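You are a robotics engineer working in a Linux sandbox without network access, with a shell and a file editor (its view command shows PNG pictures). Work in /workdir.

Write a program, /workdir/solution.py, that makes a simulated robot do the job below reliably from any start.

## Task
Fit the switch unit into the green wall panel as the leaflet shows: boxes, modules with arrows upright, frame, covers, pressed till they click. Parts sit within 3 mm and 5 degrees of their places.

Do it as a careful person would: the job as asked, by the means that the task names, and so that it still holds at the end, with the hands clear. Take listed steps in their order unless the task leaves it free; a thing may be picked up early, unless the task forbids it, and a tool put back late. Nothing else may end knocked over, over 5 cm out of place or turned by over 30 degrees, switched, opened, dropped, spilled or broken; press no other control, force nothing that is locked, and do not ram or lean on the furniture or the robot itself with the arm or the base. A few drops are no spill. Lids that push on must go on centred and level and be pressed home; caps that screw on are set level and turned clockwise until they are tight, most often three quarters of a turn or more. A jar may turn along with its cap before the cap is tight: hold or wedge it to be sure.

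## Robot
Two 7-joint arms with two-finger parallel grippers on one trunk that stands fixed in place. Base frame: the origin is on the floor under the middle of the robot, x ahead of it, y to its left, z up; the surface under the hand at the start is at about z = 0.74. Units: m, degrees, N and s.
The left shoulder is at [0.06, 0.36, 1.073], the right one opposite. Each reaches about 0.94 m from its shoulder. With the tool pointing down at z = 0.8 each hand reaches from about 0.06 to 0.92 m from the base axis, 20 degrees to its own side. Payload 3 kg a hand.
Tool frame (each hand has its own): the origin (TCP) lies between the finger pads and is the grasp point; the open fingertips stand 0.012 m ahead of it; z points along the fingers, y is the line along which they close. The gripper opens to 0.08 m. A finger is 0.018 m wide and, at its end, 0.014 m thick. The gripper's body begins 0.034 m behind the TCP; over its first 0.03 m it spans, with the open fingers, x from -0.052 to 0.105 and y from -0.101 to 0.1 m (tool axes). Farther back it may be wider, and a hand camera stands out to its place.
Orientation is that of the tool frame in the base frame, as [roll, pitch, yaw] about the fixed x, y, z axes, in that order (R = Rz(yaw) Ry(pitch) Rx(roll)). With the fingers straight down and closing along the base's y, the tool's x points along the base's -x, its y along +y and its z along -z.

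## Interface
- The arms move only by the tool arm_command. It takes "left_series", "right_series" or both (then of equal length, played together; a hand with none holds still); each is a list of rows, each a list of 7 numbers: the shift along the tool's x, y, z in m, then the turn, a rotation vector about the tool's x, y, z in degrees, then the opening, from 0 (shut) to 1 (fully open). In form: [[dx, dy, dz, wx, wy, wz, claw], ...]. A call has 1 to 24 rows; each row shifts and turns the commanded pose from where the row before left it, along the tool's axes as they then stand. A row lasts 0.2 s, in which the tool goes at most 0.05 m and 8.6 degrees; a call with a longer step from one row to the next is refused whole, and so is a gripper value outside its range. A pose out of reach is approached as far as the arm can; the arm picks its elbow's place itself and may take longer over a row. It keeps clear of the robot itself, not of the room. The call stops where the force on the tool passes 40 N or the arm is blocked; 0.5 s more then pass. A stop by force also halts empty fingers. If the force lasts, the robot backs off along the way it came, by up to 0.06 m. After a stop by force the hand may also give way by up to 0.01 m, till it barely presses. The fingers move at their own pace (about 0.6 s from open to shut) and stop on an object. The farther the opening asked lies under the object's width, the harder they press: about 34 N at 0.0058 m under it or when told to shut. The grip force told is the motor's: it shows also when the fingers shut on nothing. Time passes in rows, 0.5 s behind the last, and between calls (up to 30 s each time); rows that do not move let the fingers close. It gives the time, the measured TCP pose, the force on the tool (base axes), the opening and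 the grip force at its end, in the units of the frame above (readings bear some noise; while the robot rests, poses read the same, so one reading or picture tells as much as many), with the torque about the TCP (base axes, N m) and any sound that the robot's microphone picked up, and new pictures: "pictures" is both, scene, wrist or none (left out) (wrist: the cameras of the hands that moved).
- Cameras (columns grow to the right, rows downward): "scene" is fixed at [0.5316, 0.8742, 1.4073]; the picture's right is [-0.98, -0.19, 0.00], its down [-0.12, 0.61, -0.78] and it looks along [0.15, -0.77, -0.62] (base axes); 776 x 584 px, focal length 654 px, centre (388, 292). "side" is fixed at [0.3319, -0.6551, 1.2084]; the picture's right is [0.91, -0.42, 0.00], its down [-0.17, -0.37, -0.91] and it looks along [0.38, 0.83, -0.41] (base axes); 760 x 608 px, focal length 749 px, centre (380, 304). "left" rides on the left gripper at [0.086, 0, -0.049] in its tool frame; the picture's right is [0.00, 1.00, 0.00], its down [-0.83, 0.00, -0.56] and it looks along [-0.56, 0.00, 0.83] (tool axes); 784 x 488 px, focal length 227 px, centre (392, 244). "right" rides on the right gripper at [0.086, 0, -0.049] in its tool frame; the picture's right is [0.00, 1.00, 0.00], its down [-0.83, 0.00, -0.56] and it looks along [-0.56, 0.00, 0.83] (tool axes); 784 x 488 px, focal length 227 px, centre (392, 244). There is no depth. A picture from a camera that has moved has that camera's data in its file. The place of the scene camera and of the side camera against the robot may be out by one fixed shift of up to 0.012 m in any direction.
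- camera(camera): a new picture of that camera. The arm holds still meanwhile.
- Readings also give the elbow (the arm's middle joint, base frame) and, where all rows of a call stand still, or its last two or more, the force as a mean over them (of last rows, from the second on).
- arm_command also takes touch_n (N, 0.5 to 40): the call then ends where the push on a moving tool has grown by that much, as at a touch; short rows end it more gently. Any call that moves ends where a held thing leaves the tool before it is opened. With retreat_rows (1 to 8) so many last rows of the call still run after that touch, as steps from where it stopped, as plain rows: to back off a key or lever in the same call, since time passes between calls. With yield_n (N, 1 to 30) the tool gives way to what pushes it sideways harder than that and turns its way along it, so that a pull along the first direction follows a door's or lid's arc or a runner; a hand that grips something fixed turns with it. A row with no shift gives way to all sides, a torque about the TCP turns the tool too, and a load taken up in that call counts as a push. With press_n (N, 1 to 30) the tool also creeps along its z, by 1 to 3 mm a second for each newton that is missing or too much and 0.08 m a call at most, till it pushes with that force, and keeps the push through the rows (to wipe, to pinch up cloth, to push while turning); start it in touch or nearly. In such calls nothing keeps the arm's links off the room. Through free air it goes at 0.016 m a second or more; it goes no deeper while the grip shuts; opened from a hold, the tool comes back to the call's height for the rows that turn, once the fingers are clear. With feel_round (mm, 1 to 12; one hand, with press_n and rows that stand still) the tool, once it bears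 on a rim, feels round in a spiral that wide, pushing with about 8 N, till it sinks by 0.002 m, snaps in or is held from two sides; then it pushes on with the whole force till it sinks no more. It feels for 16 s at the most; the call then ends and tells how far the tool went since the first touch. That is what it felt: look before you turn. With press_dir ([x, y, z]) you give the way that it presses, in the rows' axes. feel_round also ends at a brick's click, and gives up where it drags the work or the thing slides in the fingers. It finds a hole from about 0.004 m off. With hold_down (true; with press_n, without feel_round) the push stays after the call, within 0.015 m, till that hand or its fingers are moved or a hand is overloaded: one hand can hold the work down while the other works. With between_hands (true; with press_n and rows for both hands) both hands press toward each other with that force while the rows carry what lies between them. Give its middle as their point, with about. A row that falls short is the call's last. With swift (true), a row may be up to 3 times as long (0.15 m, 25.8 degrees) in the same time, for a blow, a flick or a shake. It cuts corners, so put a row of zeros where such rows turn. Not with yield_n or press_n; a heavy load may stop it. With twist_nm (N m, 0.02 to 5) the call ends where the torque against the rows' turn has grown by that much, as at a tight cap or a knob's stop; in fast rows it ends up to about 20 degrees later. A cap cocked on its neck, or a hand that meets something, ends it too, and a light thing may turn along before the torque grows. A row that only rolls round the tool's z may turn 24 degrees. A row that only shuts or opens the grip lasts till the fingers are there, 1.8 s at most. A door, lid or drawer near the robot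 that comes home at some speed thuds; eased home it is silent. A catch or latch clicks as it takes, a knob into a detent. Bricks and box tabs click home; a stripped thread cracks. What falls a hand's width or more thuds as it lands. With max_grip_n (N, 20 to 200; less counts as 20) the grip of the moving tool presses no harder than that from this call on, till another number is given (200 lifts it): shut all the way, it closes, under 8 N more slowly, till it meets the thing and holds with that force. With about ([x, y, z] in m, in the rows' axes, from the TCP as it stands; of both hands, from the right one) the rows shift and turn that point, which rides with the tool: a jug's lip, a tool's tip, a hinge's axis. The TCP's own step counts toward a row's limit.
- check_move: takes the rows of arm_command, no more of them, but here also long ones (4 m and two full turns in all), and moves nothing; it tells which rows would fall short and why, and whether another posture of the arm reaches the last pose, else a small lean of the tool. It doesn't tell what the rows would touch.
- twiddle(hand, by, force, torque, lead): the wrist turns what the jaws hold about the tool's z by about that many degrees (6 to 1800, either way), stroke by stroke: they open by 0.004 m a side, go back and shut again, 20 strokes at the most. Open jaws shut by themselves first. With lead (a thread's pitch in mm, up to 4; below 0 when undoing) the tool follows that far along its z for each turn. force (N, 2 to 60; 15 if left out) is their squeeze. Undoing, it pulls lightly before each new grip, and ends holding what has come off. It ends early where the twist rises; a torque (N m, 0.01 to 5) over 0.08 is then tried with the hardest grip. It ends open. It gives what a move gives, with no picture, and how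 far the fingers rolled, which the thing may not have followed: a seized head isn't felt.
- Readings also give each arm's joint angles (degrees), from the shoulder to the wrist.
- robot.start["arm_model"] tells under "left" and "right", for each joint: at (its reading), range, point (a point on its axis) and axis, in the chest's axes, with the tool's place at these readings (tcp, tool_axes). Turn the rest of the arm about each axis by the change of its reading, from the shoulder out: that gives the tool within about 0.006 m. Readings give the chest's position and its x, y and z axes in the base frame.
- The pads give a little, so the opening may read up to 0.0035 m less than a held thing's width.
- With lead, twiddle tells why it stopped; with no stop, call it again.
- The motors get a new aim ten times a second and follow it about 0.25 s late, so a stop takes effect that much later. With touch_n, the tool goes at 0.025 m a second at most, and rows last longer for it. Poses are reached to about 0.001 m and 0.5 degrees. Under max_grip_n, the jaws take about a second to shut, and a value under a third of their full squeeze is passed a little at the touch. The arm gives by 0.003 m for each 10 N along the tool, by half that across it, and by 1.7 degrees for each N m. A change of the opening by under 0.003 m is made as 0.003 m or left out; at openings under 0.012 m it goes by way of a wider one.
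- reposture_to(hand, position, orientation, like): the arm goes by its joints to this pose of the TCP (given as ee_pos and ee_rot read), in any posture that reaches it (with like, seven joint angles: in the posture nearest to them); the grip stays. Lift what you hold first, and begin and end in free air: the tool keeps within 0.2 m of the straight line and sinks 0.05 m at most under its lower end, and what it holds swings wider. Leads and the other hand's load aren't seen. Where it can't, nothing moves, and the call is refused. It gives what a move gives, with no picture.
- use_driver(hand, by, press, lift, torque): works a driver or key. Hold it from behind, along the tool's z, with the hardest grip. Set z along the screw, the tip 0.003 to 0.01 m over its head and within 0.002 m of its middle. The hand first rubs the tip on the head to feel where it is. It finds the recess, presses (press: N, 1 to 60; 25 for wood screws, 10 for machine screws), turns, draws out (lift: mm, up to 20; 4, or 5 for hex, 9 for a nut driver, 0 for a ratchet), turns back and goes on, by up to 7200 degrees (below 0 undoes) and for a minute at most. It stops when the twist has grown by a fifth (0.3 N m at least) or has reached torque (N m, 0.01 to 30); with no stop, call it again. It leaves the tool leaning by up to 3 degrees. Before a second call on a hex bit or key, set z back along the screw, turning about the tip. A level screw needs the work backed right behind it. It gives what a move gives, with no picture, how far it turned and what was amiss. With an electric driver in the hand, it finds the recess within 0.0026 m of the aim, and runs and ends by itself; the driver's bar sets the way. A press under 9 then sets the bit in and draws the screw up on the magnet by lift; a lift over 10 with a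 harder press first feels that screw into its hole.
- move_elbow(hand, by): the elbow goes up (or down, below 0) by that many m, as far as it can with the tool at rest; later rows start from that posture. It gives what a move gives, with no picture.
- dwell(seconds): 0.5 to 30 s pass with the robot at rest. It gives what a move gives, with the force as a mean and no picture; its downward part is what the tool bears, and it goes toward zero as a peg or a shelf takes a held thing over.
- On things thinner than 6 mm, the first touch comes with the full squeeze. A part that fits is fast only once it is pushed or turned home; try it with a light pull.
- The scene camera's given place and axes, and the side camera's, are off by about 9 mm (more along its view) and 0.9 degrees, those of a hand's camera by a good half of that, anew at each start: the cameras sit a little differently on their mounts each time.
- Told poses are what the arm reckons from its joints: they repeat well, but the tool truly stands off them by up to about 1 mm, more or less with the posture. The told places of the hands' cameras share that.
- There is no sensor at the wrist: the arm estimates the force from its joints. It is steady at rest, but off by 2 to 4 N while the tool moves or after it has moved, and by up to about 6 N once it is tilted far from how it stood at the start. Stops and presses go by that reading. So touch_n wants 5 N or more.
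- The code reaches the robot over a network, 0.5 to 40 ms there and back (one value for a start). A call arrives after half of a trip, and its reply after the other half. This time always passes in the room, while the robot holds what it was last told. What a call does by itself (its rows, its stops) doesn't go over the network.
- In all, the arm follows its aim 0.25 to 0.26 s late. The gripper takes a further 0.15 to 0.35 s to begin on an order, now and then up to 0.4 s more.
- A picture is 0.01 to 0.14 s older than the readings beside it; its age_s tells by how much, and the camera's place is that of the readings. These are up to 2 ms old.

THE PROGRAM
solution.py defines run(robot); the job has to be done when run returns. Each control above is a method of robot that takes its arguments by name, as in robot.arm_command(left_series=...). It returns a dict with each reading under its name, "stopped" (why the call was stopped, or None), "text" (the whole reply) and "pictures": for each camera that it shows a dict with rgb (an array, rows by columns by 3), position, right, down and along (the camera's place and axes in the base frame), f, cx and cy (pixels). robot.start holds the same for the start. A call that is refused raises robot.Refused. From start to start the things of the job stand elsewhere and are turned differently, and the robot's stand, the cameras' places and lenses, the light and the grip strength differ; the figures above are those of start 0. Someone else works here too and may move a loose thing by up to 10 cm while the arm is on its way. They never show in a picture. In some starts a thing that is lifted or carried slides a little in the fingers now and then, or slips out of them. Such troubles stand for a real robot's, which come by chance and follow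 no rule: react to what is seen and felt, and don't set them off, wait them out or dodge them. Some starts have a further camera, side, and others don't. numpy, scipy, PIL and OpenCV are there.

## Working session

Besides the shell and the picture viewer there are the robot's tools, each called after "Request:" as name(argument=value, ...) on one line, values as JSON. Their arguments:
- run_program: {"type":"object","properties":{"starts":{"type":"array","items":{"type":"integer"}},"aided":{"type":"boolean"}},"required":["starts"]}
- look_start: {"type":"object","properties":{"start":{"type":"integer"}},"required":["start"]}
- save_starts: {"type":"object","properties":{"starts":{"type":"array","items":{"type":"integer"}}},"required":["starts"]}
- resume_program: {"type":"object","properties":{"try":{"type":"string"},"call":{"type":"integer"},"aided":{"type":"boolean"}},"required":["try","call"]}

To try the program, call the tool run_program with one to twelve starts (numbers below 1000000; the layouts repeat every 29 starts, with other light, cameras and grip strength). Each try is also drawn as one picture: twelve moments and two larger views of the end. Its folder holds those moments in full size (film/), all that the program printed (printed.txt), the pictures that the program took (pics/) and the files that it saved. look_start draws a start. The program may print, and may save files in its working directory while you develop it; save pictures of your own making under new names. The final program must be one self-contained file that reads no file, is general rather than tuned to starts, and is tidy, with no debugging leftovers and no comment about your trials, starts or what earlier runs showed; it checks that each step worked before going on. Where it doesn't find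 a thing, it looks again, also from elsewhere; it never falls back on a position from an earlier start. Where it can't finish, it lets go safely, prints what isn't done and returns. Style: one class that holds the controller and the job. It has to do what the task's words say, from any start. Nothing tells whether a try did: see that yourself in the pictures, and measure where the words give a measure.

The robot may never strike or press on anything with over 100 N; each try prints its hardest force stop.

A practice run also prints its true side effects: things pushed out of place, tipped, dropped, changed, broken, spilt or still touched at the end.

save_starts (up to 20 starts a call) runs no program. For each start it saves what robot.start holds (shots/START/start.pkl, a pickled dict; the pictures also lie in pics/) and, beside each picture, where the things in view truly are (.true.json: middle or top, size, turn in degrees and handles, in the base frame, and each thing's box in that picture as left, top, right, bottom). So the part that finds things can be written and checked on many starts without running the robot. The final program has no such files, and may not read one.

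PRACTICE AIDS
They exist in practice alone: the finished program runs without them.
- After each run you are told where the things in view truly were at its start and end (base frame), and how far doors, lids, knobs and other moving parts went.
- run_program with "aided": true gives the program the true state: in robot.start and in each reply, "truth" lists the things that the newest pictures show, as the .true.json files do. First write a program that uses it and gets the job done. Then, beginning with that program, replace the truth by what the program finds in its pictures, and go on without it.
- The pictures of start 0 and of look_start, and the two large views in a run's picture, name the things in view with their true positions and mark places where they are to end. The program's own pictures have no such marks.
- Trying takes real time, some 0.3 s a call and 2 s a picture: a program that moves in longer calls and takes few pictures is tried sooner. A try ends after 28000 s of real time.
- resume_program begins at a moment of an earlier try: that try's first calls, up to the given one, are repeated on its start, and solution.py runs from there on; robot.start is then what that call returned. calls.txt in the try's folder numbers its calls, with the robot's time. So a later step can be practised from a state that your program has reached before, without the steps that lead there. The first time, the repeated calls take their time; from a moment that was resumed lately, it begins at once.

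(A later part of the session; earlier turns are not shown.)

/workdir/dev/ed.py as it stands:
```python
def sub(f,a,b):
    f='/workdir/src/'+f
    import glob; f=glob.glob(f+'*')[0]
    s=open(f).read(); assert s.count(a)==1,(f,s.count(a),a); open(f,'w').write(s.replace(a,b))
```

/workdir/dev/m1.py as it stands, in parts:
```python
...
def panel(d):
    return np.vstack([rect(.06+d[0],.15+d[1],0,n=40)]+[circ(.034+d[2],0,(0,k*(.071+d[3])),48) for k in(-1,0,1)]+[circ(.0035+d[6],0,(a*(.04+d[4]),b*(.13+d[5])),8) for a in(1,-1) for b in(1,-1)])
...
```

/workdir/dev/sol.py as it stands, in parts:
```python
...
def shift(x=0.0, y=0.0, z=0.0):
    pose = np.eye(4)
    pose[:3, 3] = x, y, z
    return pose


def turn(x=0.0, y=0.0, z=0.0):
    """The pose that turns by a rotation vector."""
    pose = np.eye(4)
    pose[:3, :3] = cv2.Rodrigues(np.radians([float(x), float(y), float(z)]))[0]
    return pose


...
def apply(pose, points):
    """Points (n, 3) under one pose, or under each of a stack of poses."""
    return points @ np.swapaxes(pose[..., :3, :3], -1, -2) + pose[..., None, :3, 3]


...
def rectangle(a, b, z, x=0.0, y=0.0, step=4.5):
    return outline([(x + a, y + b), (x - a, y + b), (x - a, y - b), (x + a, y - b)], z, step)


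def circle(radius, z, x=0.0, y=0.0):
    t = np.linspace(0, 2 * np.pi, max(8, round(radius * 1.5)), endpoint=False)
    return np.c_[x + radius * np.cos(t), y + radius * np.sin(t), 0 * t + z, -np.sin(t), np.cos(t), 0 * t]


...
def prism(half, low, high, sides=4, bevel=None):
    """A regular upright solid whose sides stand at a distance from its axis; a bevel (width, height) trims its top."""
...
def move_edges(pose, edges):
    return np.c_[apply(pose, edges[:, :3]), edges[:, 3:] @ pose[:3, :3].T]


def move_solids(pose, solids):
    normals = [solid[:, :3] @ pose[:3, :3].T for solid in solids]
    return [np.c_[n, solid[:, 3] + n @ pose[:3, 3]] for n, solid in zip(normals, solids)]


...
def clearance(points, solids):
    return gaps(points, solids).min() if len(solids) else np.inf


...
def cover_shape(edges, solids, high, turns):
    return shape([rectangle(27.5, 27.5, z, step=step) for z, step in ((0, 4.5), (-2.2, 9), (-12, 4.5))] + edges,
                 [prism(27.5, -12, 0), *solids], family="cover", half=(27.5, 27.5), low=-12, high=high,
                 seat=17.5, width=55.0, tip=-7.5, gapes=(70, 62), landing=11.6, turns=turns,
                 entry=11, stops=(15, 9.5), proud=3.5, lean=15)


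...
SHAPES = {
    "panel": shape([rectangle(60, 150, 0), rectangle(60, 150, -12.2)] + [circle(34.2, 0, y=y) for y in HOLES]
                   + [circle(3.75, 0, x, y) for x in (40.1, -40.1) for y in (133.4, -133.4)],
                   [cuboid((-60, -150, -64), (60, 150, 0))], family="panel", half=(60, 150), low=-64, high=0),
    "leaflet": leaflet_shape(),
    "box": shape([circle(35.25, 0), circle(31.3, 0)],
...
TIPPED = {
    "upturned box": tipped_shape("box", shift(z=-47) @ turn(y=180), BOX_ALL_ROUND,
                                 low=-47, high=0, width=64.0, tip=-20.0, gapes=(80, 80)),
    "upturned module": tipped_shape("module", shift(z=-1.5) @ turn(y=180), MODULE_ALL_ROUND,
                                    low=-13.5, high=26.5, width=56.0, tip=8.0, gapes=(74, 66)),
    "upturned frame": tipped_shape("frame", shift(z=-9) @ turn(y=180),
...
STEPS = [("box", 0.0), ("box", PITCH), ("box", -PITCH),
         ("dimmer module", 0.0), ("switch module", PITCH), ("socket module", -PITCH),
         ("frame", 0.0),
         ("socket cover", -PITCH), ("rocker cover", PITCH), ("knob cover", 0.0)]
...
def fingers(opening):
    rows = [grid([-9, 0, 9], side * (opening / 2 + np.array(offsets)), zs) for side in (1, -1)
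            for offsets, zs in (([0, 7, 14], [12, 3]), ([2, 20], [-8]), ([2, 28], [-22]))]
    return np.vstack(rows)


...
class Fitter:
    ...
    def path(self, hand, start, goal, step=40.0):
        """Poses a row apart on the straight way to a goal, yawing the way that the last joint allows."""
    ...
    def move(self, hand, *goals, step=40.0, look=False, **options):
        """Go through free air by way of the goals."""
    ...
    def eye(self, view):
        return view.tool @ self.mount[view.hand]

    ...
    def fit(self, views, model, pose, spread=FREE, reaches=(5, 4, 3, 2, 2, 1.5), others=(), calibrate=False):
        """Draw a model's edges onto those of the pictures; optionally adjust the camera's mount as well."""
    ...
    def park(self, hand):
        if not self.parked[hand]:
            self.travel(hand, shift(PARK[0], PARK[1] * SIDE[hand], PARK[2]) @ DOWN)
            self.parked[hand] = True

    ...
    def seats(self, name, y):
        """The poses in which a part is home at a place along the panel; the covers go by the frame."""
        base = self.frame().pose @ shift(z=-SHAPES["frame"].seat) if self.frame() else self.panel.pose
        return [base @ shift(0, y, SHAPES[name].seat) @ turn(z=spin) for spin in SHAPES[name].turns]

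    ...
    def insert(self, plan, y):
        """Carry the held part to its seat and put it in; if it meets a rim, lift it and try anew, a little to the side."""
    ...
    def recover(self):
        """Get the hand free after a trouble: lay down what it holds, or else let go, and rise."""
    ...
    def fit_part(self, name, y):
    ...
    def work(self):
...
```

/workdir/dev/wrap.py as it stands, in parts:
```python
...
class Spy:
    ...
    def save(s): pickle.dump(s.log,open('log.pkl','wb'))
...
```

```bash
cd /workdir && cat dev/solution_wrapper.py | head -120; grep -n -i "limit" -B14 -A14 runs/038_start3005/trace.txt | cut -c1-220 | head -80; cat runs/038_start3005/printed.txt | tail -20
```

```text
import sys; sys.path.insert(0,'/workdir/dev')
from tracer import run
70-      call 139 t 281.1 |  ['heard: snap']
71-[139 281s]    push 1 F [-7.6 -4.9 24. ] z 831.8
72-[142 284s]   seat switch module ('-0.83 0.04 -0.33 0.01 -0.07 -0.07', 0.84)
73-[142 284s] PLAN socket module -71.0 right (180, 0) lean 0 cost 2 gape 62 
74-[144 290s]  confirm True socket module 0.84 540.28 -205.86 779.29 yaw -106.5 tilt 0.1
75-      call 146 t 292.6 | stopped in row 4 (right hand): the force on the tool changed by as much as was asked; the commanded pose now l []
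76-[146 293s]    feel miss 0.9 -0.29 0.65 0.61 F [0.6 1.1 1.8]
77-[148 296s]  fetched op 41.2
78-[149 300s]    held m0.92 in tool -0.54 0.12 13.98 | on panel -0.58 -71.68 43.95 0.08 -0.67 -0.31 | panel m0.80 599.32 0.62 815.72 -0.28 -0.10 0.12
79-[150 301s]    held m0.91 in tool -0.51 0.10 13.97 | on panel 0.36 -71.93 32.92 0.19 -0.18 0.11 | panel m0.78 599.40 0.95 816.09 -0.18 -0.13 0.19
80-[155 306s]    feel miss 0.6 0.16 -0.30 -0.48 F [-0.4  0.9  1.3]
81-[156 307s]    held m0.89 in tool -0.63 0.13 14.03 | on panel 0.09 -71.37 6.82 0.09 -0.00 -0.39 | panel m0.82 599.31 1.25 816.40 -0.13 -0.08 0.22
82-      call 161 t 311.2 | stopped in row 2 (right hand): the force on the tool changed by as much as was asked; the commanded pose now l []
83-[161 311s]    feel miss 1.5 0.59 -0.18 1.32 F [-0.9  0.9  2.2]
84:      call 166 t 314.8 | stopped in row 1 (right hand): the force on the tool passed its limit at 44 N (the readings are from after the []
85-[166 315s]    push 0 F [-2.4  2.4  1.3] z 831.5
86-[169 318s]   seat socket module ('1.37 -0.78 -0.96 0.30 0.01 0.23', 0.8)
87-      call 172 t 322.4 | stopped in row 3 (right hand): the force on the tool changed by as much as was asked; the commanded pose now l ['heard: snap']
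88-[172 322s]    feel miss 13.8 0.30 -0.63 13.79 F [-2.1  0.7  3. ]
89-[172 322s]    push 1 F [-2.1  0.7  3. ] z 843.2
90-[173 324s]   seat socket module ('-0.77 -0.84 -0.73 0.46 -0.06 0.26', 0.81)
91-[178 338s] survey ('right', ['frame'], 0, 250) ['frame 0.88 749,1,768 y0 t0', 'socket cover 0.79 795,218,765 y107 t0', 'rocker cover 0.73 740,305,765 y-129 t0', 'knob cover 0.66 705,-324,763 y-3 t0']
92-[178 338s] PLAN frame 0.0 right (180, -35.5) lean 0 cost 0 gape 36 
93-[180 355s]  confirm True frame 1.11 749.06 0.36 768.71 yaw 0.2 tilt 0.1
94-[182 358s]    feel miss 0.9 -0.26 0.64 -0.53 F [-0.1  0.9  1.4]
95-[184 360s]  fetched op 25.6
96-[185 362s]    held m0.86 in tool 0.27 -35.45 -3.01 | on panel 0.17 -0.21 42.00 0.09 0.13 -0.06 | panel m0.80 599.36 1.09 815.88 -0.12 -0.08 0.13
97-[186 363s]    held m0.80 in tool 0.24 -35.46 -3.02 | on panel 0.27 1.05 34.81 0.07 0.23 -0.05 | panel m0.76 599.50 0.85 816.18 -0.11 -0.13 0.21
98-[191 367s]    feel miss 1.0 0.21 0.97 0.16 F [-1.1  1.1  1.7]
```

```bash
cd /workdir && grep -n -i -E "frame" runs/038_start3005/trace.txt | cut -c1-200 | head -30; echo; grep -n "socket module" runs/038_start3003/trace.txt | cut -c1-200 | head -30
```

```text
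3:[10 31s] survey ('right', ['box', 'module', 'cover', 'frame']) ['dimmer module 0.78 816,-224,773 y-165 t27', 'socket module 0.74 540,-206,779 y-106 t1', 'knob cover 0.66 705,-324,763 y-3 t0', 'switc
6:[21 91s] survey ('left', ['box', 'module', 'cover', 'frame']) ['box 0.97 576,321,798 y5 t0', 'box 0.93 575,217,799 y-2 t0', 'box 0.91 680,217,799 y-0 t0', 'socket cover 0.79 795,218,765 y107 t0', 'd
91:[178 338s] survey ('right', ['frame'], 0, 250) ['frame 0.88 749,1,768 y0 t0', 'socket cover 0.79 795,218,765 y107 t0', 'rocker cover 0.73 740,305,765 y-129 t0', 'knob cover 0.66 705,-324,763 y-3 t0
92:[178 338s] PLAN frame 0.0 right (180, -35.5) lean 0 cost 0 gape 36 
93:[180 355s]  confirm True frame 1.11 749.06 0.36 768.71 yaw 0.2 tilt 0.1
99:[193 370s]   seat frame ('-0.08 -0.74 -0.18 0.14 -0.16 0.15', 0.84)

3:[10 32s] survey ('right', ['box', 'module', 'cover', 'frame']) ['frame 0.90 799,150,768 y0 t0', 'switch module 0.80 543,-190,772 y-75 t17', 'socket module 0.80 625,-67,780 y0 t0', 'dimmer module 0.8
6:[21 89s] survey ('left', ['box', 'module', 'cover', 'frame']) ['box 0.93 640,446,797 y2 t1', 'box 0.91 830,444,798 y0 t1', 'frame 0.90 799,150,768 y0 t0', 'box 0.85 713,355,798 y3 t0', 'switch modul
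72:[145 300s] PLAN socket module -71.0 right (90, 0) lean 0 cost 2 gape 62 
73:[148 308s]  confirm False socket module 0.00 624.64 -67.35 779.96 yaw 0.1 tilt 0.5
74:[148 308s] PLAN socket module -71.0 right (90, 0) lean 0 cost 0 gape 62 
75:[149 309s]  confirm True socket module 0.93 634.16 -129.67 779.18 yaw 2.0 tilt 1.3
86:[172 334s]   seat socket module ('0.42 0.60 -0.75 -0.21 0.24 -0.32', 0.87)
```

```bash
cd /workdir && awk 'length>125 {print FILENAME":"FNR": "length}' src/*.py; python3 -m pyflakes dev/sol.py 2>&1 | head; cat dev/ed.py; cat dev/build.py; python3 - <<'E'
import re
s=open('/workdir/dev/sol.py').read()
for m in re.findall(r'def (\w+)\(',s)+re.findall(r'^([A-Z_]+) =',s,re.M):
    if len(re.findall(r'\b'+m+r'\b',s))<2: print('unused',m)
E
```

```text
src/1_head.py:180: 127
src/2_motion.py:110: 137
src/3_vision.py:206: 136
src/3_vision.py:217: 128
src/3_vision.py:283: 129
src/4_survey.py:81: 142
src/4_survey.py:89: 134
src/4_survey.py:114: 143
src/5_plan.py:43: 133
src/6_job.py:6: 128
src/6_job.py:57: 129
src/6_job.py:163: 130
src/6_job.py:240: 128
python3.13: No module named pyflakes
def sub(f,a,b):
    f='/workdir/src/'+f
    import glob; f=glob.glob(f+'*')[0]
    s=open(f).read(); assert s.count(a)==1,(f,s.count(a),a); open(f,'w').write(s.replace(a,b))
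import glob,sys
src=''.join(open(f).read() for f in sorted(glob.glob('/workdir/src/[0-9]*.py')))
open('/workdir/dev/sol.py','w').write(src)
unused __init__
unused run
```

```bash
cd /workdir && cp -r src src_bak4 && python3 - <<'E'
import sys; sys.path.insert(0,'dev')
from ed import sub
sub('1','''    "socket cover": cover_shape([circle(23.5, 6.6), circle(19.3, 6.6), circle(2.55, 0.5, y=9.5), circle(2.55, 0.5, y=-9.5)],
''','''    "socket cover": cover_shape([circle(23.5, 6.6), circle(19.3, 6.6), *(circle(2.55, 0.5, y=y) for y in (9.5, -9.5))],
''')
sub('2','''        self.reply = self.robot.reposture_to(hand=hand, position=(pose[:3, 3] / 1000).tolist(), orientation=angles.tolist(), like=joints)
''','''        self.reply = self.robot.reposture_to(hand=hand, position=(pose[:3, 3] / 1000).tolist(),
                                             orientation=angles.tolist(), like=joints)
''')
sub('3','''        tilts = [] if family == "frame" or kind in TIPPED else [(19 * np.cos(t), 19 * np.sin(t)) for t in np.radians(range(0, 360, 60))]
''','''        directions = [] if family == "frame" or kind in TIPPED else np.radians(range(0, 360, 60))
        tilts = [(19 * np.cos(t), 19 * np.sin(t)) for t in directions]
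''')
sub('3','''                pose = self.fit([view], model, pose, (10, 10, 5, 12, 12, 20) if any(tilt) else (10, 10, 2, 1, 1, 20), (4, 3, 2))
''','''                spread = (10, 10, 5, 12, 12, 20) if any(tilt) else (10, 10, 2, 1, 1, 20)
                pose = self.fit([view], model, pose, spread, (4, 3, 2))
''')
sub('3','''            seats = [self.seats(name, y)[0][:3, 3] for name, y in STEPS[len(self.fitted):len(self.fitted) + 1] if family in name]
''','''            seats = [self.seats(name, y)[0][:3, 3] for name, y in STEPS[len(self.fitted):][:1] if family in name]
''')
sub('4','''        solved = np.linalg.lstsq(np.r_[rows, 0.05 * np.eye(3, 6)], np.r_[np.ravel([pose[:3, 3] for _, pose in seen]), 0, 0, 0], rcond=None)[0]
''','''        places = np.ravel([pose[:3, 3] for _, pose in seen])
        solved = np.linalg.lstsq(np.r_[rows, 0.05 * np.eye(3, 6)], np.r_[places, 0, 0, 0], rcond=None)[0]
''')
sub('4','''            guesses = [shift(near + x, y) @ middle @ turn(z=yaw) for x, y, yaw in product((0, 20), (-130, 0, 130), range(-20, 21, 5))]
''','''            guesses = [shift(near + x, y) @ middle @ turn(z=yaw)
                       for x, y, yaw in product((0, 20), (-130, 0, 130), range(-20, 21, 5))]
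''')
sub('4','''            rivals = [other for other in self.loose if (abs(apply(inv(other.pose), middle)[0]) < np.r_[SHAPES[other.name].half, 20] + 8).all()]
''','''            rivals = [other for other in self.loose
                      if (abs(apply(inv(other.pose), middle)[0]) < np.r_[SHAPES[other.name].half, 20] + 8).all()]
''')
sub('5','''        return min(clearance(apply(pose, fingers(opening)), solids), clearance(body, solids) - 5, body[:, 2].min() - self.table - 25)
''','''        around_body = min(clearance(body, solids) - 5, body[:, 2].min() - self.table - 25)
        return min(clearance(apply(pose, fingers(opening)), solids), around_body)
''')
sub('6','''        parts = [(np.eye(4), SHAPES["panel"])] + [(inv(self.panel.pose) @ part.pose, SHAPES[part.name]) for part in self.fitted]
''','''        parts = [(inv(self.panel.pose) @ part.pose, SHAPES[part.name]) for part in [self.panel, *self.fitted]]
''')
sub('6','''        if norm(part.offset[:2]) < 3 and part.offset[2] < model.proud and norm(part.offset[3:5]) < 7 and abs(part.offset[5]) < 4:
''','''        square = norm(part.offset[3:5]) < 7 and abs(part.offset[5]) < 4
        if square and norm(part.offset[:2]) < 3 and part.offset[2] < model.proud:
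''')
sub('6','''                self.move(hand, self.seats(part.name, y)[plan.seat] @ shift(z=model.stops[0] + 2) @ part.grasp, step=8, look=True)
''','''                above = self.seats(part.name, y)[plan.seat] @ shift(z=model.stops[0] + 2)
                self.move(hand, above @ part.grasp, step=8, look=True)
''')
sub('6','''        for spin, lean in sorted(product((0, 90, -90, 180), range(-30, 36, 5)), key=lambda way: abs(way[0]) / 12 + abs(way[1])):
''','''        ways = product((0, 90, -90, 180), range(-30, 36, 5))
        for spin, lean in sorted(ways, key=lambda way: abs(way[0]) / 12 + abs(way[1])):
''')
sub('7','''            except Trouble as trouble:
                print(f"Trying again: {trouble}.")''','''            except self.troubles as trouble:
                print(f"Trying again: {trouble}.")''')
sub('7','''        except (Trouble, self.robot.Refused) as trouble:
            left = ", ".join(name for name, _ in STEPS[len(self.fitted):])
            print(f"Stopped: {trouble}. Not fitted: {left}.")
            self.recover()
        self.park(self.hand)
''','''        except self.troubles as trouble:
            left = ", ".join(name for name, _ in STEPS[len(self.fitted):]) or "the last check of the covers"
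            print(f"Stopped: {trouble}. Not done: {left}.")
            with suppress(*self.troubles):
                self.recover()
        with suppress(*self.troubles):
            self.park(self.hand)
''')
sub('1','''        self.robot, self.reply = robot, robot.start
''','''        self.robot, self.reply, self.troubles = robot, robot.start, (Trouble, robot.Refused)
''')
sub('7','''    def fit_part(self, name, y):
''','''    def fit_part(self, name, y):
        """Do one step of the leaflet; after a trouble, see what has become of the part and go on from there."""
''')
sub('7','''    def work(self):
''','''    def work(self):
        """The whole job: calibrate, look around, fit the parts in their order, and clear the hands."""
''')
E
python3 dev/build.py && awk 'length>125 {print FILENAME":"FNR": "length}' dev/sol.py; cp dev/sol.py solution.py && python3 -c "import solution"
```

```text
dev/sol.py:180: 127
Traceback (most recent call last):
  File "<stdin>", line 68, in <module>
  File "/workdir/dev/ed.py", line 4, in sub
    s=open(f).read(); assert s.count(a)==1,(f,s.count(a),a); open(f,'w').write(s.replace(a,b))
                             ^^^^^^^^^^^^^
AssertionError: ('/workdir/src/1_head.py', 0, '        self.robot, self.reply = robot, robot.start\n')
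```

```bash
cd /workdir && sed -n 180p dev/sol.py; grep -n "self.robot, self.reply" src/*.py; python3 - <<'E'
import sys; sys.path.insert(0,'dev')
from ed import sub
sub('2','''        self.robot, self.reply = robot, robot.start
''','''        self.robot, self.reply, self.troubles = robot, robot.start, (Trouble, robot.Refused)
''')
sub('7','''    def fit_part(self, name, y):
''','''    def fit_part(self, name, y):
        """Do one step of the leaflet; after a trouble, see what has become of the part and go on from there."""
''')
sub('7','''    def work(self):
''','''    def work(self):
        """The whole job: calibrate, look around, fit the parts in their order, and clear the hands."""
''')
E
cat dev/tracer.py | head -60
```

```text
    return cover_shape([move_edges(key, rectangle(24, 24, 0, step=6)), move_edges(key, rectangle(1.5, 6, 0, x=-16.8, step=3))],
src/2_motion.py:11:        self.robot, self.reply = robot, robot.start
"""dev only: prints what the fitter does"""
import numpy as np, functools, time
from sol import *
from wrap import Spy
np.set_printoptions(precision=2,suppress=True,linewidth=200)
def short(a): return ' '.join('%.2f'%x for x in a)
def instrument(F,spy,verbose=True):
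    def hook(name,after):
        f=getattr(F,name)
        def g(*a,**k):
            old=spy.tag; spy.tag=name if name in('calibrate','survey','fetch','insert','release','press','lay_down') else old
            try: r=f(*a,**k)
            finally: spy.tag=old
            after(r,*a); return r
        setattr(F,name,g)
    P=lambda *a: print('[%d %.0fs]'%(spy.n,F.reply['time']),*a)
    hook('calibrate',lambda r,h:P('cal',h,short(untwist(inv(CAMERA)@F.mount[h])),'| panel',short(untwist(F.panel.pose)),len(r)))
    hook('find_leaflet',lambda r,v:P('leaflet',F.leaflet and (short(untwist(F.leaflet.pose)),round(F.leaflet.score,2))))
    hook('survey',lambda r,*a:P('survey',a,[f'{p.name} {p.score:.2f} {p.pose[0,3]:.0f},{p.pose[1,3]:.0f},{p.pose[2,3]:.0f} y{heading(p.pose):.0f} t{angle(p.pose[:3,2],UP):.0f}' for p in F.loose]))
    hook('choose',lambda r,n,y,d:P('PLAN',n,y,r.hand,r.key,'lean %.0f cost %.0f'%(angle(-r.grasp[:3,2],UP),r.cost),'gape',r.gape,'spot' if r.spot is not None else ''))
    hook('confirm',lambda r,p:P(' confirm',r,p.name,'%.2f'%p.score,short(p.pose[:3,3]),'yaw %.1f tilt %.1f'%(heading(p.pose),angle(p.pose[:3,2],UP))))
    hook('fetch',lambda r,*a:P(' fetched op',F.opening(F.hand)))
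    def held(r,v):
        F._m=F.match(v,SHAPES[F.held.name],F.held.pose)
    hook('track_held',held)
    def tp(r,v,o=()):
        if F.held:
            d=untwist(inv(F.panel.pose)@F.held.pose); P('   held m%.2f'%F._m,'in tool',short(untwist(inv(F.held.grasp))[:3]),'| on panel',short(d),'| panel m%.2f'%F.match(v,F.unit(),F.panel.pose,o),short(untwist(F.panel.pose)))
    hook('track_panel',tp)
    hook('feel',lambda r,h,g:P('   feel miss %.1f'%r,short(F.tool(h)[:3,3]-g[:3,3]),'F',F.force(h)))
    hook('push',lambda r,h,l:P('   push',F.clicks,'F',F.force(h),'z %.1f'%F.tool(h)[2,3]))
    hook('in_seat',lambda r,v,n,y:P('  seat',n,r and (short(r.offset),round(F.match(v,SHAPES[n],r.pose,F.fixed_solids()),2))))
    for n in ('insert','release','press','lay_down'): hook(n,lambda r,*a:None)
def run(robot):
    import io,contextlib,sys
    spy=Spy(robot); F=Fitter(spy); spy.fitter=F; instrument(F,spy)
    out=open('trace.txt','w',buffering=1)
    try:
        with contextlib.redirect_stdout(out): F.work()
    finally:
        spy.save()
        for l in open('trace.txt'):
            if not l.startswith(('[','  ')): print(l,end='')
```

```bash
cd /workdir && python3 - <<'E'
import sys; sys.path.insert(0,'dev')
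from ed import sub
sub('1','''    return cover_shape([move_edges(key, rectangle(24, 24, 0, step=6)), move_edges(key, rectangle(1.5, 6, 0, x=-16.8, step=3))],
                       move_solids(key, [prism(24, -6, 0)]), 5.5, (0,))
''','''    edges = np.vstack([rectangle(24, 24, 0, step=6), rectangle(1.5, 6, 0, x=-16.8, step=3)])
    return cover_shape([move_edges(key, edges)], move_solids(key, [prism(24, -6, 0)]), 5.5, (0,))
''')
E
python3 dev/build.py && awk 'length>125 {print FILENAME":"FNR": "length}' dev/sol.py; cp dev/sol.py solution.py && python3 -c "import solution"; cat dev/wrap.py
```

```text
"""dev only: logs every call of a program"""
import pickle, numpy as np, traceback, time
class Spy:
    def __init__(s,robot):
        s.robot=robot; s.start=robot.start; s.Refused=robot.Refused; s.log=[]; s.n=0; s.tag=''; s.fitter=None; s.last=robot.start; s.truth=robot.start.get('truth')
    def __getattr__(s,name):
        f=getattr(s.robot,name)
        def call(*a,**k):
            r=f(*a,**k); s.n+=1; s.last=r
            if r.get('pictures') and r.get('truth'): s.truth=r['truth']
            for h,p in (r.get('pictures') or {}).items():
                F=s.fitter
                s.log.append(dict(tag=s.tag,call=s.n,hand=h,pic=p,truth=r.get('truth'),read={k:v for k,v in r.items() if k not in('pictures','truth')},
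                    state=pickle.dumps(dict(mount=F.mount,panel=F.panel,leaflet=F.leaflet,held=strip(F.held),fitted=[strip(p) for p in F.fitted],loose=[strip(p) for p in F.loose]))))
            if r.get('stopped') or 'heard' in r['text']: print('      call',s.n,'t',r.get('time'),'|',(r.get('stopped') or '')[:110],[l for l in r['text'].split('\n') if 'heard' in l])
            return r
        return call
    def save(s): pickle.dump(s.log,open('log.pkl','wb'))
def strip(p):
    return None if p is None else type(p)(**{k:v for k,v in vars(p).items() if k not in('views','model')})
```

Request:
run_program(starts=[4001,4002,4003,4004,4005,4006,4007,4008,4009,4010,4011,4012])

```text
start 4001: the program ran to its end; ended at 538 s after 301 calls; force stops 0; side effects: none; picture: runs/039_start4001/film.png
truly, at the start (base frame, m): grey triple frame middle [0.75, 0.0, 0.764], turned -90.0 degrees; orange cavity box middle [0.575, 0.217, 0.775], turned -90.0 degrees; orange cavity box middle [0.779, 0.291, 0.775], turned 29.0 degrees; orange cavity box middle [0.68, 0.217, 0.775], turned -90.0 degrees; black switch module middle [0.575, -0.32, 0.772], turned -90.0 degrees; rocker cover middle [0.619, 0.309, 0.761], turned -1.0 degrees; blue dimmer module middle [0.68, -0.217, 0.772], turned -90.0 degrees; knob cover middle [0.676, -0.364, 0.764], turned 16.0 degrees; red socket module middle [0.482, -0.302, 0.76], turned 12.0 degrees; socket cover middle [0.806, 0.19, 0.76], turned 30.0 degrees; green wall panel middle [0.6, 0.0, 0.784], turned -90.0 degrees; switch kit board middle [0.66, 0.0, 0.75], turned -90.0 degrees
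truly, at the end (base frame, m): grey triple frame middle [0.6, 0.0, 0.824], turned -90.0 degrees; orange cavity box middle [0.6, -0.071, 0.794], turned -122.0 degrees; orange cavity box middle [0.6, 0.0, 0.794], turned -7.0 degrees; orange cavity box middle [0.6, 0.071, 0.794], turned -119.0 degrees; black switch module middle [0.6, 0.071, 0.811], turned -90.0 degrees; rocker cover middle [0.6, 0.071, 0.83], turned -90.0 degrees; blue dimmer module middle [0.6, 0.0, 0.811], turned -89.0 degrees; knob cover middle [0.6, 0.0, 0.834], turned 90.0 degrees; red socket module middle [0.6, -0.071, 0.811], turned -90.0 degrees; socket cover middle [0.6, -0.071, 0.831], turned 90.0 degrees

start 4002: the program ran to its end; ended at 550 s after 286 calls; force stops 0; side effects: none; picture: runs/039_start4002/film.png
truly, at the start (base frame, m): grey triple frame middle [0.8, 0.15, 0.764], turned -90.0 degrees; orange cavity box middle [0.625, 0.367, 0.775], turned -90.0 degrees; orange cavity box middle [0.625, 0.47, 0.775], turned -90.0 degrees; orange cavity box middle [0.73, 0.367, 0.775], turned -90.0 degrees; black switch module middle [0.609, -0.202, 0.772], turned -23.0 degrees; rocker cover middle [0.714, 0.467, 0.761], turned 44.0 degrees; blue dimmer module middle [0.822, -0.08, 0.772], turned -157.0 degrees; knob cover middle [0.815, -0.207, 0.764], turned 23.0 degrees; red socket module middle [0.586, -0.067, 0.772], turned 38.0 degrees; socket cover middle [0.815, 0.32, 0.761], turned -90.0 degrees; green wall panel middle [0.65, 0.15, 0.784], turned -90.0 degrees; switch kit board middle [0.71, 0.15, 0.75], turned -90.0 degrees
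truly, at the end (base frame, m): grey triple frame middle [0.65, 0.15, 0.824], turned -90.0 degrees; orange cavity box middle [0.65, 0.079, 0.794], turned -121.0 degrees; orange cavity box middle [0.65, 0.221, 0.794], turned -117.0 degrees; orange cavity box middle [0.65, 0.15, 0.794], turned -116.0 degrees; black switch module middle [0.65, 0.221, 0.811], turned -90.0 degrees; rocker cover middle [0.65, 0.221, 0.83], turned -89.0 degrees; blue dimmer module middle [0.65, 0.15, 0.811], turned -90.0 degrees; knob cover middle [0.65, 0.15, 0.834], turned 90.0 degrees; red socket module middle [0.65, 0.079, 0.811], turned -90.0 degrees; socket cover middle [0.65, 0.079, 0.831], turned -90.0 degrees

start 4003: the program ran to its end; ended at 448 s after 266 calls; force stops 0; side effects: none; picture: runs/039_start4003/film.png
truly, at the start (base frame, m): grey triple frame middle [0.7, 0.0, 0.764], turned -90.0 degrees; orange cavity box middle [0.508, 0.22, 0.775], turned -63.0 degrees; orange cavity box middle [0.525, 0.32, 0.775], turned -90.0 degrees; orange cavity box middle [0.63, 0.217, 0.775], turned -90.0 degrees; black switch module middle [0.503, -0.303, 0.772], turned 16.0 degrees; rocker cover middle [0.717, 0.323, 0.761], turned 15.0 degrees; blue dimmer module middle [0.699, -0.21, 0.772], turned -92.0 degrees; knob cover middle [0.696, -0.332, 0.764], turned -33.0 degrees; red socket module middle [0.426, -0.199, 0.76], turned -100.0 degrees; socket cover middle [0.739, 0.182, 0.761], turned -57.0 degrees; green wall panel middle [0.55, 0.0, 0.784], turned -90.0 degrees; switch kit board middle [0.61, 0.0, 0.75], turned -90.0 degrees
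truly, at the end (base frame, m): grey triple frame middle [0.55, 0.0, 0.824], turned -90.0 degrees; orange cavity box middle [0.55, -0.071, 0.794], turned -100.0 degrees; orange cavity box middle [0.55, 0.0, 0.794], turned -118.0 degrees; orange cavity box middle [0.55, 0.071, 0.794], turned -118.0 degrees; black switch module middle [0.55, 0.071, 0.811], turned -90.0 degrees; rocker cover middle [0.55, 0.071, 0.83], turned -90.0 degrees; blue dimmer module middle [0.55, 0.0, 0.811], turned -90.0 degrees; knob cover middle [0.55, 0.0, 0.834], turned 0.0 degrees; red socket module middle [0.55, -0.071, 0.811], turned -90.0 degrees; socket cover middle [0.55, -0.071, 0.831], turned -90.0 degrees

start 4004: the program ran to its end; ended at 457 s after 264 calls; force stops 0; side effects: none; picture: runs/039_start4004/film.png
truly, at the start (base frame, m): grey triple frame middle [0.75, 0.0, 0.764], turned -90.0 degrees; orange cavity box middle [0.575, 0.217, 0.775], turned -90.0 degrees; orange cavity box middle [0.575, 0.32, 0.775], turned -90.0 degrees; orange cavity box middle [0.68, 0.217, 0.775], turned -90.0 degrees; black switch module middle [0.478, -0.218, 0.76], turned -30.0 degrees; rocker cover middle [0.772, 0.322, 0.761], turned -116.0 degrees; blue dimmer module middle [0.769, -0.233, 0.772], turned 165.0 degrees; knob cover middle [0.718, -0.322, 0.764], turned 180.0 degrees; red socket module middle [0.575, -0.217, 0.772], turned -90.0 degrees; socket cover middle [0.765, 0.17, 0.761], turned -90.0 degrees; green wall panel middle [0.6, 0.0, 0.784], turned -90.0 degrees; switch kit board middle [0.66, 0.0, 0.75], turned -90.0 degrees
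truly, at the end (base frame, m): grey triple frame middle [0.597, 0.002, 0.824], turned -89.0 degrees; orange cavity box middle [0.596, 0.074, 0.794], turned -92.0 degrees; orange cavity box middle [0.598, -0.068, 0.794], turned -125.0 degrees; orange cavity box middle [0.597, 0.003, 0.794], turned -115.0 degrees; black switch module middle [0.596, 0.074, 0.811], turned -89.0 degrees; rocker cover middle [0.596, 0.074, 0.83], turned -90.0 degrees; blue dimmer module middle [0.597, 0.003, 0.811], turned -89.0 degrees; knob cover middle [0.597, 0.003, 0.834], turned 180.0 degrees; red socket module middle [0.598, -0.068, 0.811], turned -90.0 degrees; socket cover middle [0.598, -0.068, 0.831], turned -89.0 degrees

start 4005: the program ran to its end; ended at 524 s after 279 calls; force stops 0; side effects: none; picture: runs/039_start4005/film.png
truly, at the start (base frame, m): grey triple frame middle [0.8, 0.0, 0.764], turned -90.0 degrees; orange cavity box middle [0.625, 0.217, 0.775], turned -90.0 degrees; orange cavity box middle [0.625, 0.32, 0.775], turned -90.0 degrees; orange cavity box middle [0.73, 0.217, 0.775], turned -90.0 degrees; black switch module middle [0.579, -0.35, 0.772], turned 107.0 degrees; rocker cover middle [0.718, 0.33, 0.761], turned 88.0 degrees; blue dimmer module middle [0.803, -0.212, 0.772], turned 88.0 degrees; knob cover middle [0.788, -0.317, 0.764], turned -164.0 degrees; red socket module middle [0.532, -0.145, 0.76], turned 81.0 degrees; socket cover middle [0.868, 0.193, 0.757], turned 175.0 degrees; green wall panel middle [0.65, 0.0, 0.784], turned -90.0 degrees; switch kit board middle [0.71, 0.0, 0.75], turned -90.0 degrees
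truly, at the end (base frame, m): grey triple frame middle [0.651, 0.002, 0.824], turned -89.0 degrees; orange cavity box middle [0.651, -0.069, 0.794], turned -119.0 degrees; orange cavity box middle [0.651, 0.002, 0.794], turned -124.0 degrees; orange cavity box middle [0.65, 0.073, 0.794], turned -94.0 degrees; black switch module middle [0.65, 0.073, 0.811], turned -89.0 degrees; rocker cover middle [0.65, 0.073, 0.83], turned -90.0 degrees; blue dimmer module middle [0.651, 0.002, 0.811], turned -89.0 degrees; knob cover middle [0.651, 0.002, 0.834], turned -179.0 degrees; red socket module middle [0.651, -0.069, 0.811], turned -90.0 degrees; socket cover middle [0.651, -0.069, 0.831], turned 91.0 degrees

start 4006: the program ran to its end; ended at 505 s after 295 calls; force stops 0; side effects: none; picture: runs/039_start4006/film.png
truly, at the start (base frame, m): grey triple frame middle [0.75, 0.0, 0.764], turned -90.0 degrees; orange cavity box middle [0.575, 0.217, 0.775], turned -90.0 degrees; orange cavity box middle [0.617, 0.314, 0.775], turned 6.0 degrees; orange cavity box middle [0.68, 0.217, 0.775], turned -90.0 degrees; black switch module middle [0.57, -0.338, 0.772], turned 22.0 degrees; rocker cover middle [0.812, 0.262, 0.758], turned -115.0 degrees; blue dimmer module middle [0.732, -0.177, 0.772], turned -10.0 degrees; knob cover middle [0.76, -0.333, 0.764], turned 43.0 degrees; red socket module middle [0.481, -0.214, 0.76], turned -99.0 degrees; socket cover middle [0.765, 0.17, 0.761], turned -90.0 degrees; green wall panel middle [0.6, 0.0, 0.784], turned -90.0 degrees; switch kit board middle [0.66, 0.0, 0.75], turned -90.0 degrees
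truly, at the end (base frame, m): grey triple frame middle [0.601, -0.001, 0.824], turned -90.0 degrees; orange cavity box middle [0.6, 0.07, 0.794], turned -93.0 degrees; orange cavity box middle [0.6, -0.001, 0.794], turned -29.0 degrees; orange cavity box middle [0.6, -0.072, 0.794], turned -114.0 degrees; black switch module middle [0.6, 0.07, 0.811], turned -90.0 degrees; rocker cover middle [0.6, 0.07, 0.83], turned -91.0 degrees; blue dimmer module middle [0.6, -0.001, 0.811], turned -90.0 degrees; knob cover middle [0.6, -0.001, 0.834], turned 89.0 degrees; red socket module middle [0.6, -0.072, 0.811], turned -90.0 degrees; socket cover middle [0.6, -0.072, 0.831], turned -90.0 degrees

start 4007: the program ran to its end; ended at 625 s after 289 calls; force stops 0; side effects: none; picture: runs/039_start4007/film.png
truly, at the start (base frame, m): grey triple frame middle [0.7, -0.05, 0.764], turned -90.0 degrees; orange cavity box middle [0.525, 0.167, 0.775], turned -90.0 degrees; orange cavity box middle [0.615, 0.271, 0.775], turned -179.0 degrees; orange cavity box middle [0.63, 0.167, 0.775], turned -90.0 degrees; black switch module middle [0.529, -0.393, 0.772], turned -60.0 degrees; rocker cover middle [0.705, 0.269, 0.761], turned -110.0 degrees; blue dimmer module middle [0.702, -0.231, 0.772], turned -149.0 degrees; knob cover middle [0.684, -0.403, 0.764], turned -50.0 degrees; red socket module middle [0.427, -0.145, 0.76], turned 140.0 degrees; socket cover middle [0.767, 0.168, 0.757], turned 1.0 degrees; green wall panel middle [0.55, -0.05, 0.784], turned -90.0 degrees; switch kit board middle [0.61, -0.05, 0.75], turned -90.0 degrees
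truly, at the end (base frame, m): grey triple frame middle [0.548, -0.051, 0.824], turned -90.0 degrees; orange cavity box middle [0.548, -0.122, 0.794], turned -119.0 degrees; orange cavity box middle [0.548, -0.051, 0.794], turned 153.0 degrees; orange cavity box middle [0.549, 0.02, 0.794], turned -114.0 degrees; black switch module middle [0.549, 0.02, 0.811], turned -90.0 degrees; rocker cover middle [0.549, 0.02, 0.83], turned -90.0 degrees; blue dimmer module middle [0.548, -0.051, 0.811], turned -91.0 degrees; knob cover middle [0.548, -0.051, 0.834], turned 0.0 degrees; red socket module middle [0.548, -0.122, 0.811], turned -90.0 degrees; socket cover middle [0.548, -0.122, 0.831], turned -90.0 degrees
Trying again: there is no way to take the socket module.

start 4008: the program ran to its end; ended at 567 s after 309 calls; force stops 0; side effects: none; picture: runs/039_start4008/film.png
truly, at the start (base frame, m): grey triple frame middle [0.8, 0.15, 0.764], turned -90.0 degrees; orange cavity box middle [0.834, 0.417, 0.775], turned 93.0 degrees; orange cavity box middle [0.621, 0.4, 0.775], turned 29.0 degrees; orange cavity box middle [0.73, 0.367, 0.775], turned -90.0 degrees; black switch module middle [0.527, -0.121, 0.76], turned 50.0 degrees; rocker cover middle [0.73, 0.465, 0.761], turned -90.0 degrees; blue dimmer module middle [0.767, -0.01, 0.772], turned 180.0 degrees; knob cover middle [0.637, -0.183, 0.764], turned -147.0 degrees; red socket module middle [0.532, 0.216, 0.76], turned 72.0 degrees; socket cover middle [0.863, 0.312, 0.758], turned 170.0 degrees; green wall panel middle [0.65, 0.15, 0.784], turned -90.0 degrees; switch kit board middle [0.71, 0.15, 0.75], turned -90.0 degrees
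truly, at the end (base frame, m): grey triple frame middle [0.652, 0.15, 0.824], turned -90.0 degrees; orange cavity box middle [0.651, 0.15, 0.794], turned 63.0 degrees; orange cavity box middle [0.651, 0.221, 0.794], turned 4.0 degrees; orange cavity box middle [0.651, 0.079, 0.794], turned -113.0 degrees; black switch module middle [0.651, 0.221, 0.811], turned -90.0 degrees; rocker cover middle [0.651, 0.221, 0.83], turned -90.0 degrees; blue dimmer module middle [0.651, 0.15, 0.811], turned -90.0 degrees; knob cover middle [0.651, 0.15, 0.834], turned -90.0 degrees; red socket module middle [0.651, 0.079, 0.811], turned -90.0 degrees; socket cover middle [0.651, 0.079, 0.831], turned 90.0 degrees

start 4009: the program ran to its end; ended at 475 s after 278 calls; force stops 0; side effects: none; picture: runs/039_start4009/film.png
truly, at the start (base frame, m): grey triple frame middle [0.8, 0.05, 0.764], turned -90.0 degrees; orange cavity box middle [0.625, 0.267, 0.775], turned -90.0 degrees; orange cavity box middle [0.625, 0.37, 0.775], turned -90.0 degrees; orange cavity box middle [0.73, 0.267, 0.775], turned -90.0 degrees; black switch module middle [0.541, -0.289, 0.76], turned -5.0 degrees; rocker cover middle [0.793, 0.368, 0.761], turned -180.0 degrees; blue dimmer module middle [0.769, -0.179, 0.772], turned 128.0 degrees; knob cover middle [0.749, -0.297, 0.764], turned 44.0 degrees; red socket module middle [0.527, -0.083, 0.76], turned 118.0 degrees; socket cover middle [0.844, 0.222, 0.761], turned 119.0 degrees; green wall panel middle [0.65, 0.05, 0.784], turned -90.0 degrees; switch kit board middle [0.71, 0.05, 0.75], turned -90.0 degrees
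truly, at the end (base frame, m): grey triple frame middle [0.65, 0.05, 0.824], turned -90.0 degrees; orange cavity box middle [0.65, -0.021, 0.794], turned -115.0 degrees; orange cavity box middle [0.65, 0.05, 0.794], turned -119.0 degrees; orange cavity box middle [0.649, 0.121, 0.794], turned -96.0 degrees; black switch module middle [0.649, 0.121, 0.811], turned -90.0 degrees; rocker cover middle [0.649, 0.121, 0.83], turned -91.0 degrees; blue dimmer module middle [0.65, 0.05, 0.811], turned -89.0 degrees; knob cover middle [0.65, 0.05, 0.834], turned 90.0 degrees; red socket module middle [0.65, -0.021, 0.811], turned -90.0 degrees; socket cover middle [0.65, -0.021, 0.831], turned 90.0 degrees

start 4010: the program ran to its end; ended at 483 s after 274 calls; force stops 0; side effects: none; picture: runs/039_start4010/film.png
truly, at the start (base frame, m): grey triple frame middle [0.75, 0.0, 0.764], turned -90.0 degrees; orange cavity box middle [0.672, 0.313, 0.775], turned 30.0 degrees; orange cavity box middle [0.552, 0.327, 0.775], turned -22.0 degrees; orange cavity box middle [0.68, 0.217, 0.775], turned -90.0 degrees; black switch module middle [0.496, -0.356, 0.766], turned 11.0 degrees; rocker cover middle [0.78, 0.313, 0.761], turned -136.0 degrees; blue dimmer module middle [0.735, -0.188, 0.772], turned 111.0 degrees; knob cover middle [0.698, -0.341, 0.764], turned -143.0 degrees; red socket module middle [0.524, -0.214, 0.772], turned 57.0 degrees; socket cover middle [0.765, 0.17, 0.761], turned -90.0 degrees; green wall panel middle [0.6, 0.0, 0.784], turned -90.0 degrees; switch kit board middle [0.66, 0.0, 0.75], turned -90.0 degrees
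truly, at the end (base frame, m): grey triple frame middle [0.6, 0.0, 0.824], turned -90.0 degrees; orange cavity box middle [0.6, 0.071, 0.794], turned 1.0 degrees; orange cavity box middle [0.6, 0.0, 0.794], turned -47.0 degrees; orange cavity box middle [0.601, -0.071, 0.794], turned -117.0 degrees; black switch module middle [0.6, 0.071, 0.811], turned -90.0 degrees; rocker cover middle [0.6, 0.071, 0.83], turned -89.0 degrees; blue dimmer module middle [0.6, 0.0, 0.811], turned -89.0 degrees; knob cover middle [0.6, 0.0, 0.834], turned -89.0 degrees; red socket module middle [0.601, -0.071, 0.811], turned -90.0 degrees; socket cover middle [0.601, -0.071, 0.831], turned -90.0 degrees
Trying again: the right hand was stopped: stopped in row 24 (right hand): the held thing left the tool; the commanded pose is now the measured one.

start 4011: the program ran to its end; ended at 515 s after 300 calls; force stops 0; side effects: none; picture: runs/039_start4011/film.png
truly, at the start (base frame, m): grey triple frame middle [0.8, 0.05, 0.764], turned -90.0 degrees; orange cavity box middle [0.625, 0.267, 0.775], turned -90.0 degrees; orange cavity box middle [0.625, 0.37, 0.775], turned -90.0 degrees; orange cavity box middle [0.73, 0.267, 0.775], turned -90.0 degrees; black switch module middle [0.625, -0.27, 0.772], turned -90.0 degrees; rocker cover middle [0.765, 0.381, 0.761], turned 175.0 degrees; blue dimmer module middle [0.758, -0.176, 0.772], turned 1.0 degrees; knob cover middle [0.817, -0.289, 0.764], turned 142.0 degrees; red socket module middle [0.535, -0.204, 0.76], turned -88.0 degrees; socket cover middle [0.836, 0.254, 0.761], turned 178.0 degrees; green wall panel middle [0.65, 0.05, 0.784], turned -90.0 degrees; switch kit board middle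 [0.71, 0.05, 0.75], turned -90.0 degrees
truly, at the end (base frame, m): grey triple frame middle [0.65, 0.049, 0.824], turned -90.0 degrees; orange cavity box middle [0.649, 0.12, 0.794], turned -96.0 degrees; orange cavity box middle [0.65, 0.049, 0.794], turned -122.0 degrees; orange cavity box middle [0.65, -0.022, 0.794], turned -120.0 degrees; black switch module middle [0.649, 0.12, 0.811], turned -90.0 degrees; rocker cover middle [0.649, 0.12, 0.83], turned -89.0 degrees; blue dimmer module middle [0.65, 0.049, 0.811], turned -90.0 degrees; knob cover middle [0.65, 0.049, 0.834], turned 179.0 degrees; red socket module middle [0.65, -0.022, 0.811], turned -90.0 degrees; socket cover middle [0.65, -0.022, 0.831], turned 90.0 degrees

start 4012: the program ran to its end; ended at 515 s after 291 calls; force stops 0; side effects: none; picture: runs/039_start4012/film.png
truly, at the start (base frame, m): grey triple frame middle [0.75, 0.15, 0.764], turned -90.0 degrees; orange cavity box middle [0.575, 0.367, 0.775], turned -90.0 degrees; orange cavity box middle [0.649, 0.47, 0.775], turned -126.0 degrees; orange cavity box middle [0.68, 0.367, 0.775], turned -90.0 degrees; black switch module middle [0.487, -0.079, 0.76], turned 29.0 degrees; rocker cover middle [0.742, 0.453, 0.761], turned 180.0 degrees; blue dimmer module middle [0.79, -0.036, 0.772], turned 161.0 degrees; knob cover middle [0.636, -0.165, 0.764], turned -179.0 degrees; red socket module middle [0.476, -0.18, 0.76], turned -83.0 degrees; socket cover middle [0.765, 0.32, 0.761], turned -90.0 degrees; green wall panel middle [0.6, 0.15, 0.784], turned -90.0 degrees; switch kit board middle [0.66, 0.15, 0.75], turned -90.0 degrees
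truly, at the end (base frame, m): grey triple frame middle [0.6, 0.15, 0.824], turned -90.0 degrees; orange cavity box middle [0.601, 0.221, 0.794], turned -114.0 degrees; orange cavity box middle [0.601, 0.15, 0.794], turned -161.0 degrees; orange cavity box middle [0.601, 0.079, 0.794], turned -124.0 degrees; black switch module middle [0.601, 0.221, 0.811], turned -91.0 degrees; rocker cover middle [0.601, 0.221, 0.83], turned -90.0 degrees; blue dimmer module middle [0.601, 0.15, 0.811], turned -90.0 degrees; knob cover middle [0.601, 0.15, 0.834], turned 180.0 degrees; red socket module middle [0.601, 0.079, 0.811], turned -90.0 degrees; socket cover middle [0.601, 0.079, 0.831], turned -90.0 degrees
Trying again: the right hand was stopped: stopped in row 1 (right hand): the held thing left the tool; the commanded pose is now the measured one.
```

View /workdir/runs/039_start4010/film.png

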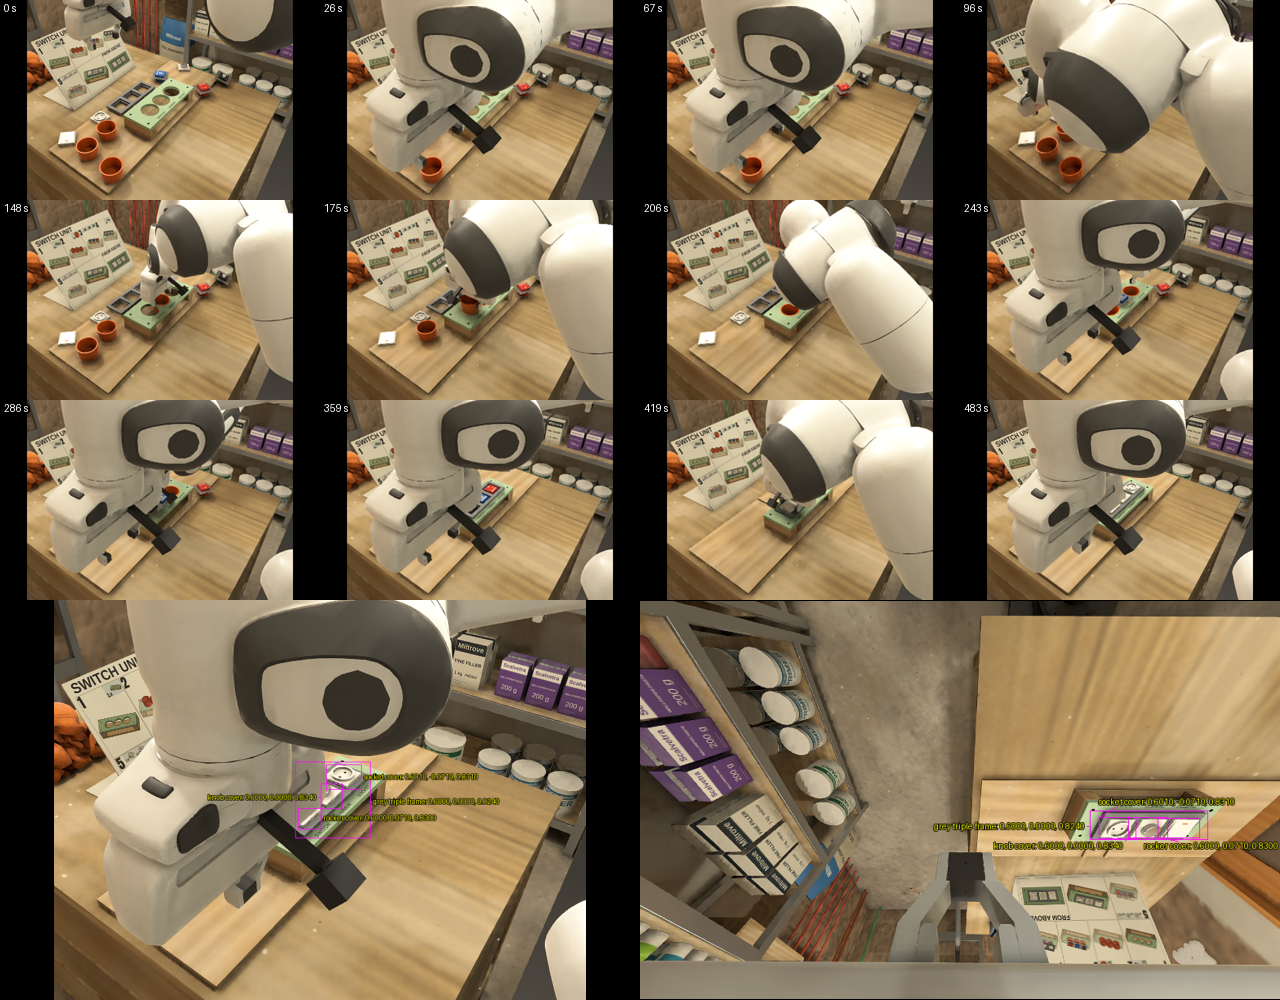

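```bash
cd /workdir; ls runs/039_start4010 runs/039_start4010/film view | head -80; cat runs/039_start4010/printed.txt; grep -n -i "left the tool" runs/039_start4010/calls.txt runs/039_start4012/calls.txt | head
```

```text
runs/039_start4010:
calls.txt
film
film.png
pics
printed.txt
solution.py

runs/039_start4010/film:
00_0s.png
01_26s.png
02_67s.png
03_96s.png
04_148s.png
05_175s.png
06_206s.png
07_243s.png
08_286s.png
09_359s.png
10_419s.png
11_483s.png

view:
a.png
b.png
left.png
right.png
Trying again: the right hand was stopped: stopped in row 24 (right hand): the held thing left the tool; the commanded pose is now the measured one.
```

```bash
cd /workdir && ls runs/039_start4010/pics | head -20; ls runs/039_start4010/pics | wc -l; sed -n 1,12p runs/039_start4010/calls.txt | cut -c1-200; python3 - <<'E'
from PIL import Image
import glob
W=Image.new('RGB',(1600,1200))
for i,s in enumerate(range(4001,4013)):
    im=Image.open(sorted(glob.glob(f'runs/039_start{s}/film/*.png'))[0]).convert('RGB')
    W.paste(im.resize((400,400*im.size[1]//im.size[0])),((i%4)*400,(i//4)*400))
    if i==0: print(im.size)
W.save('view/a.png')
E
```

```text
000_left.json
000_left.png
000_right.json
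000_right.png
000_scene.json
000_scene.png
000_side.json
000_side.png
001_right.json
001_right.png
003_right.json
003_right.png
005_right.json
005_right.png
006_right.json
006_right.png
007_right.json
007_right.png
009_right.json
009_right.png
148
1 1.0 s arm_command
2 4.4 s arm_command
3 7.2 s arm_command
4 9.1 s arm_command
5 11.4 s arm_command
6 15.0 s arm_command
7 17.8 s arm_command
8 26.4 s arm_command
9 31.8 s arm_command
10 32.7 s arm_command
11 61.0 s arm_command
12 66.8 s arm_command
(640, 400)
```

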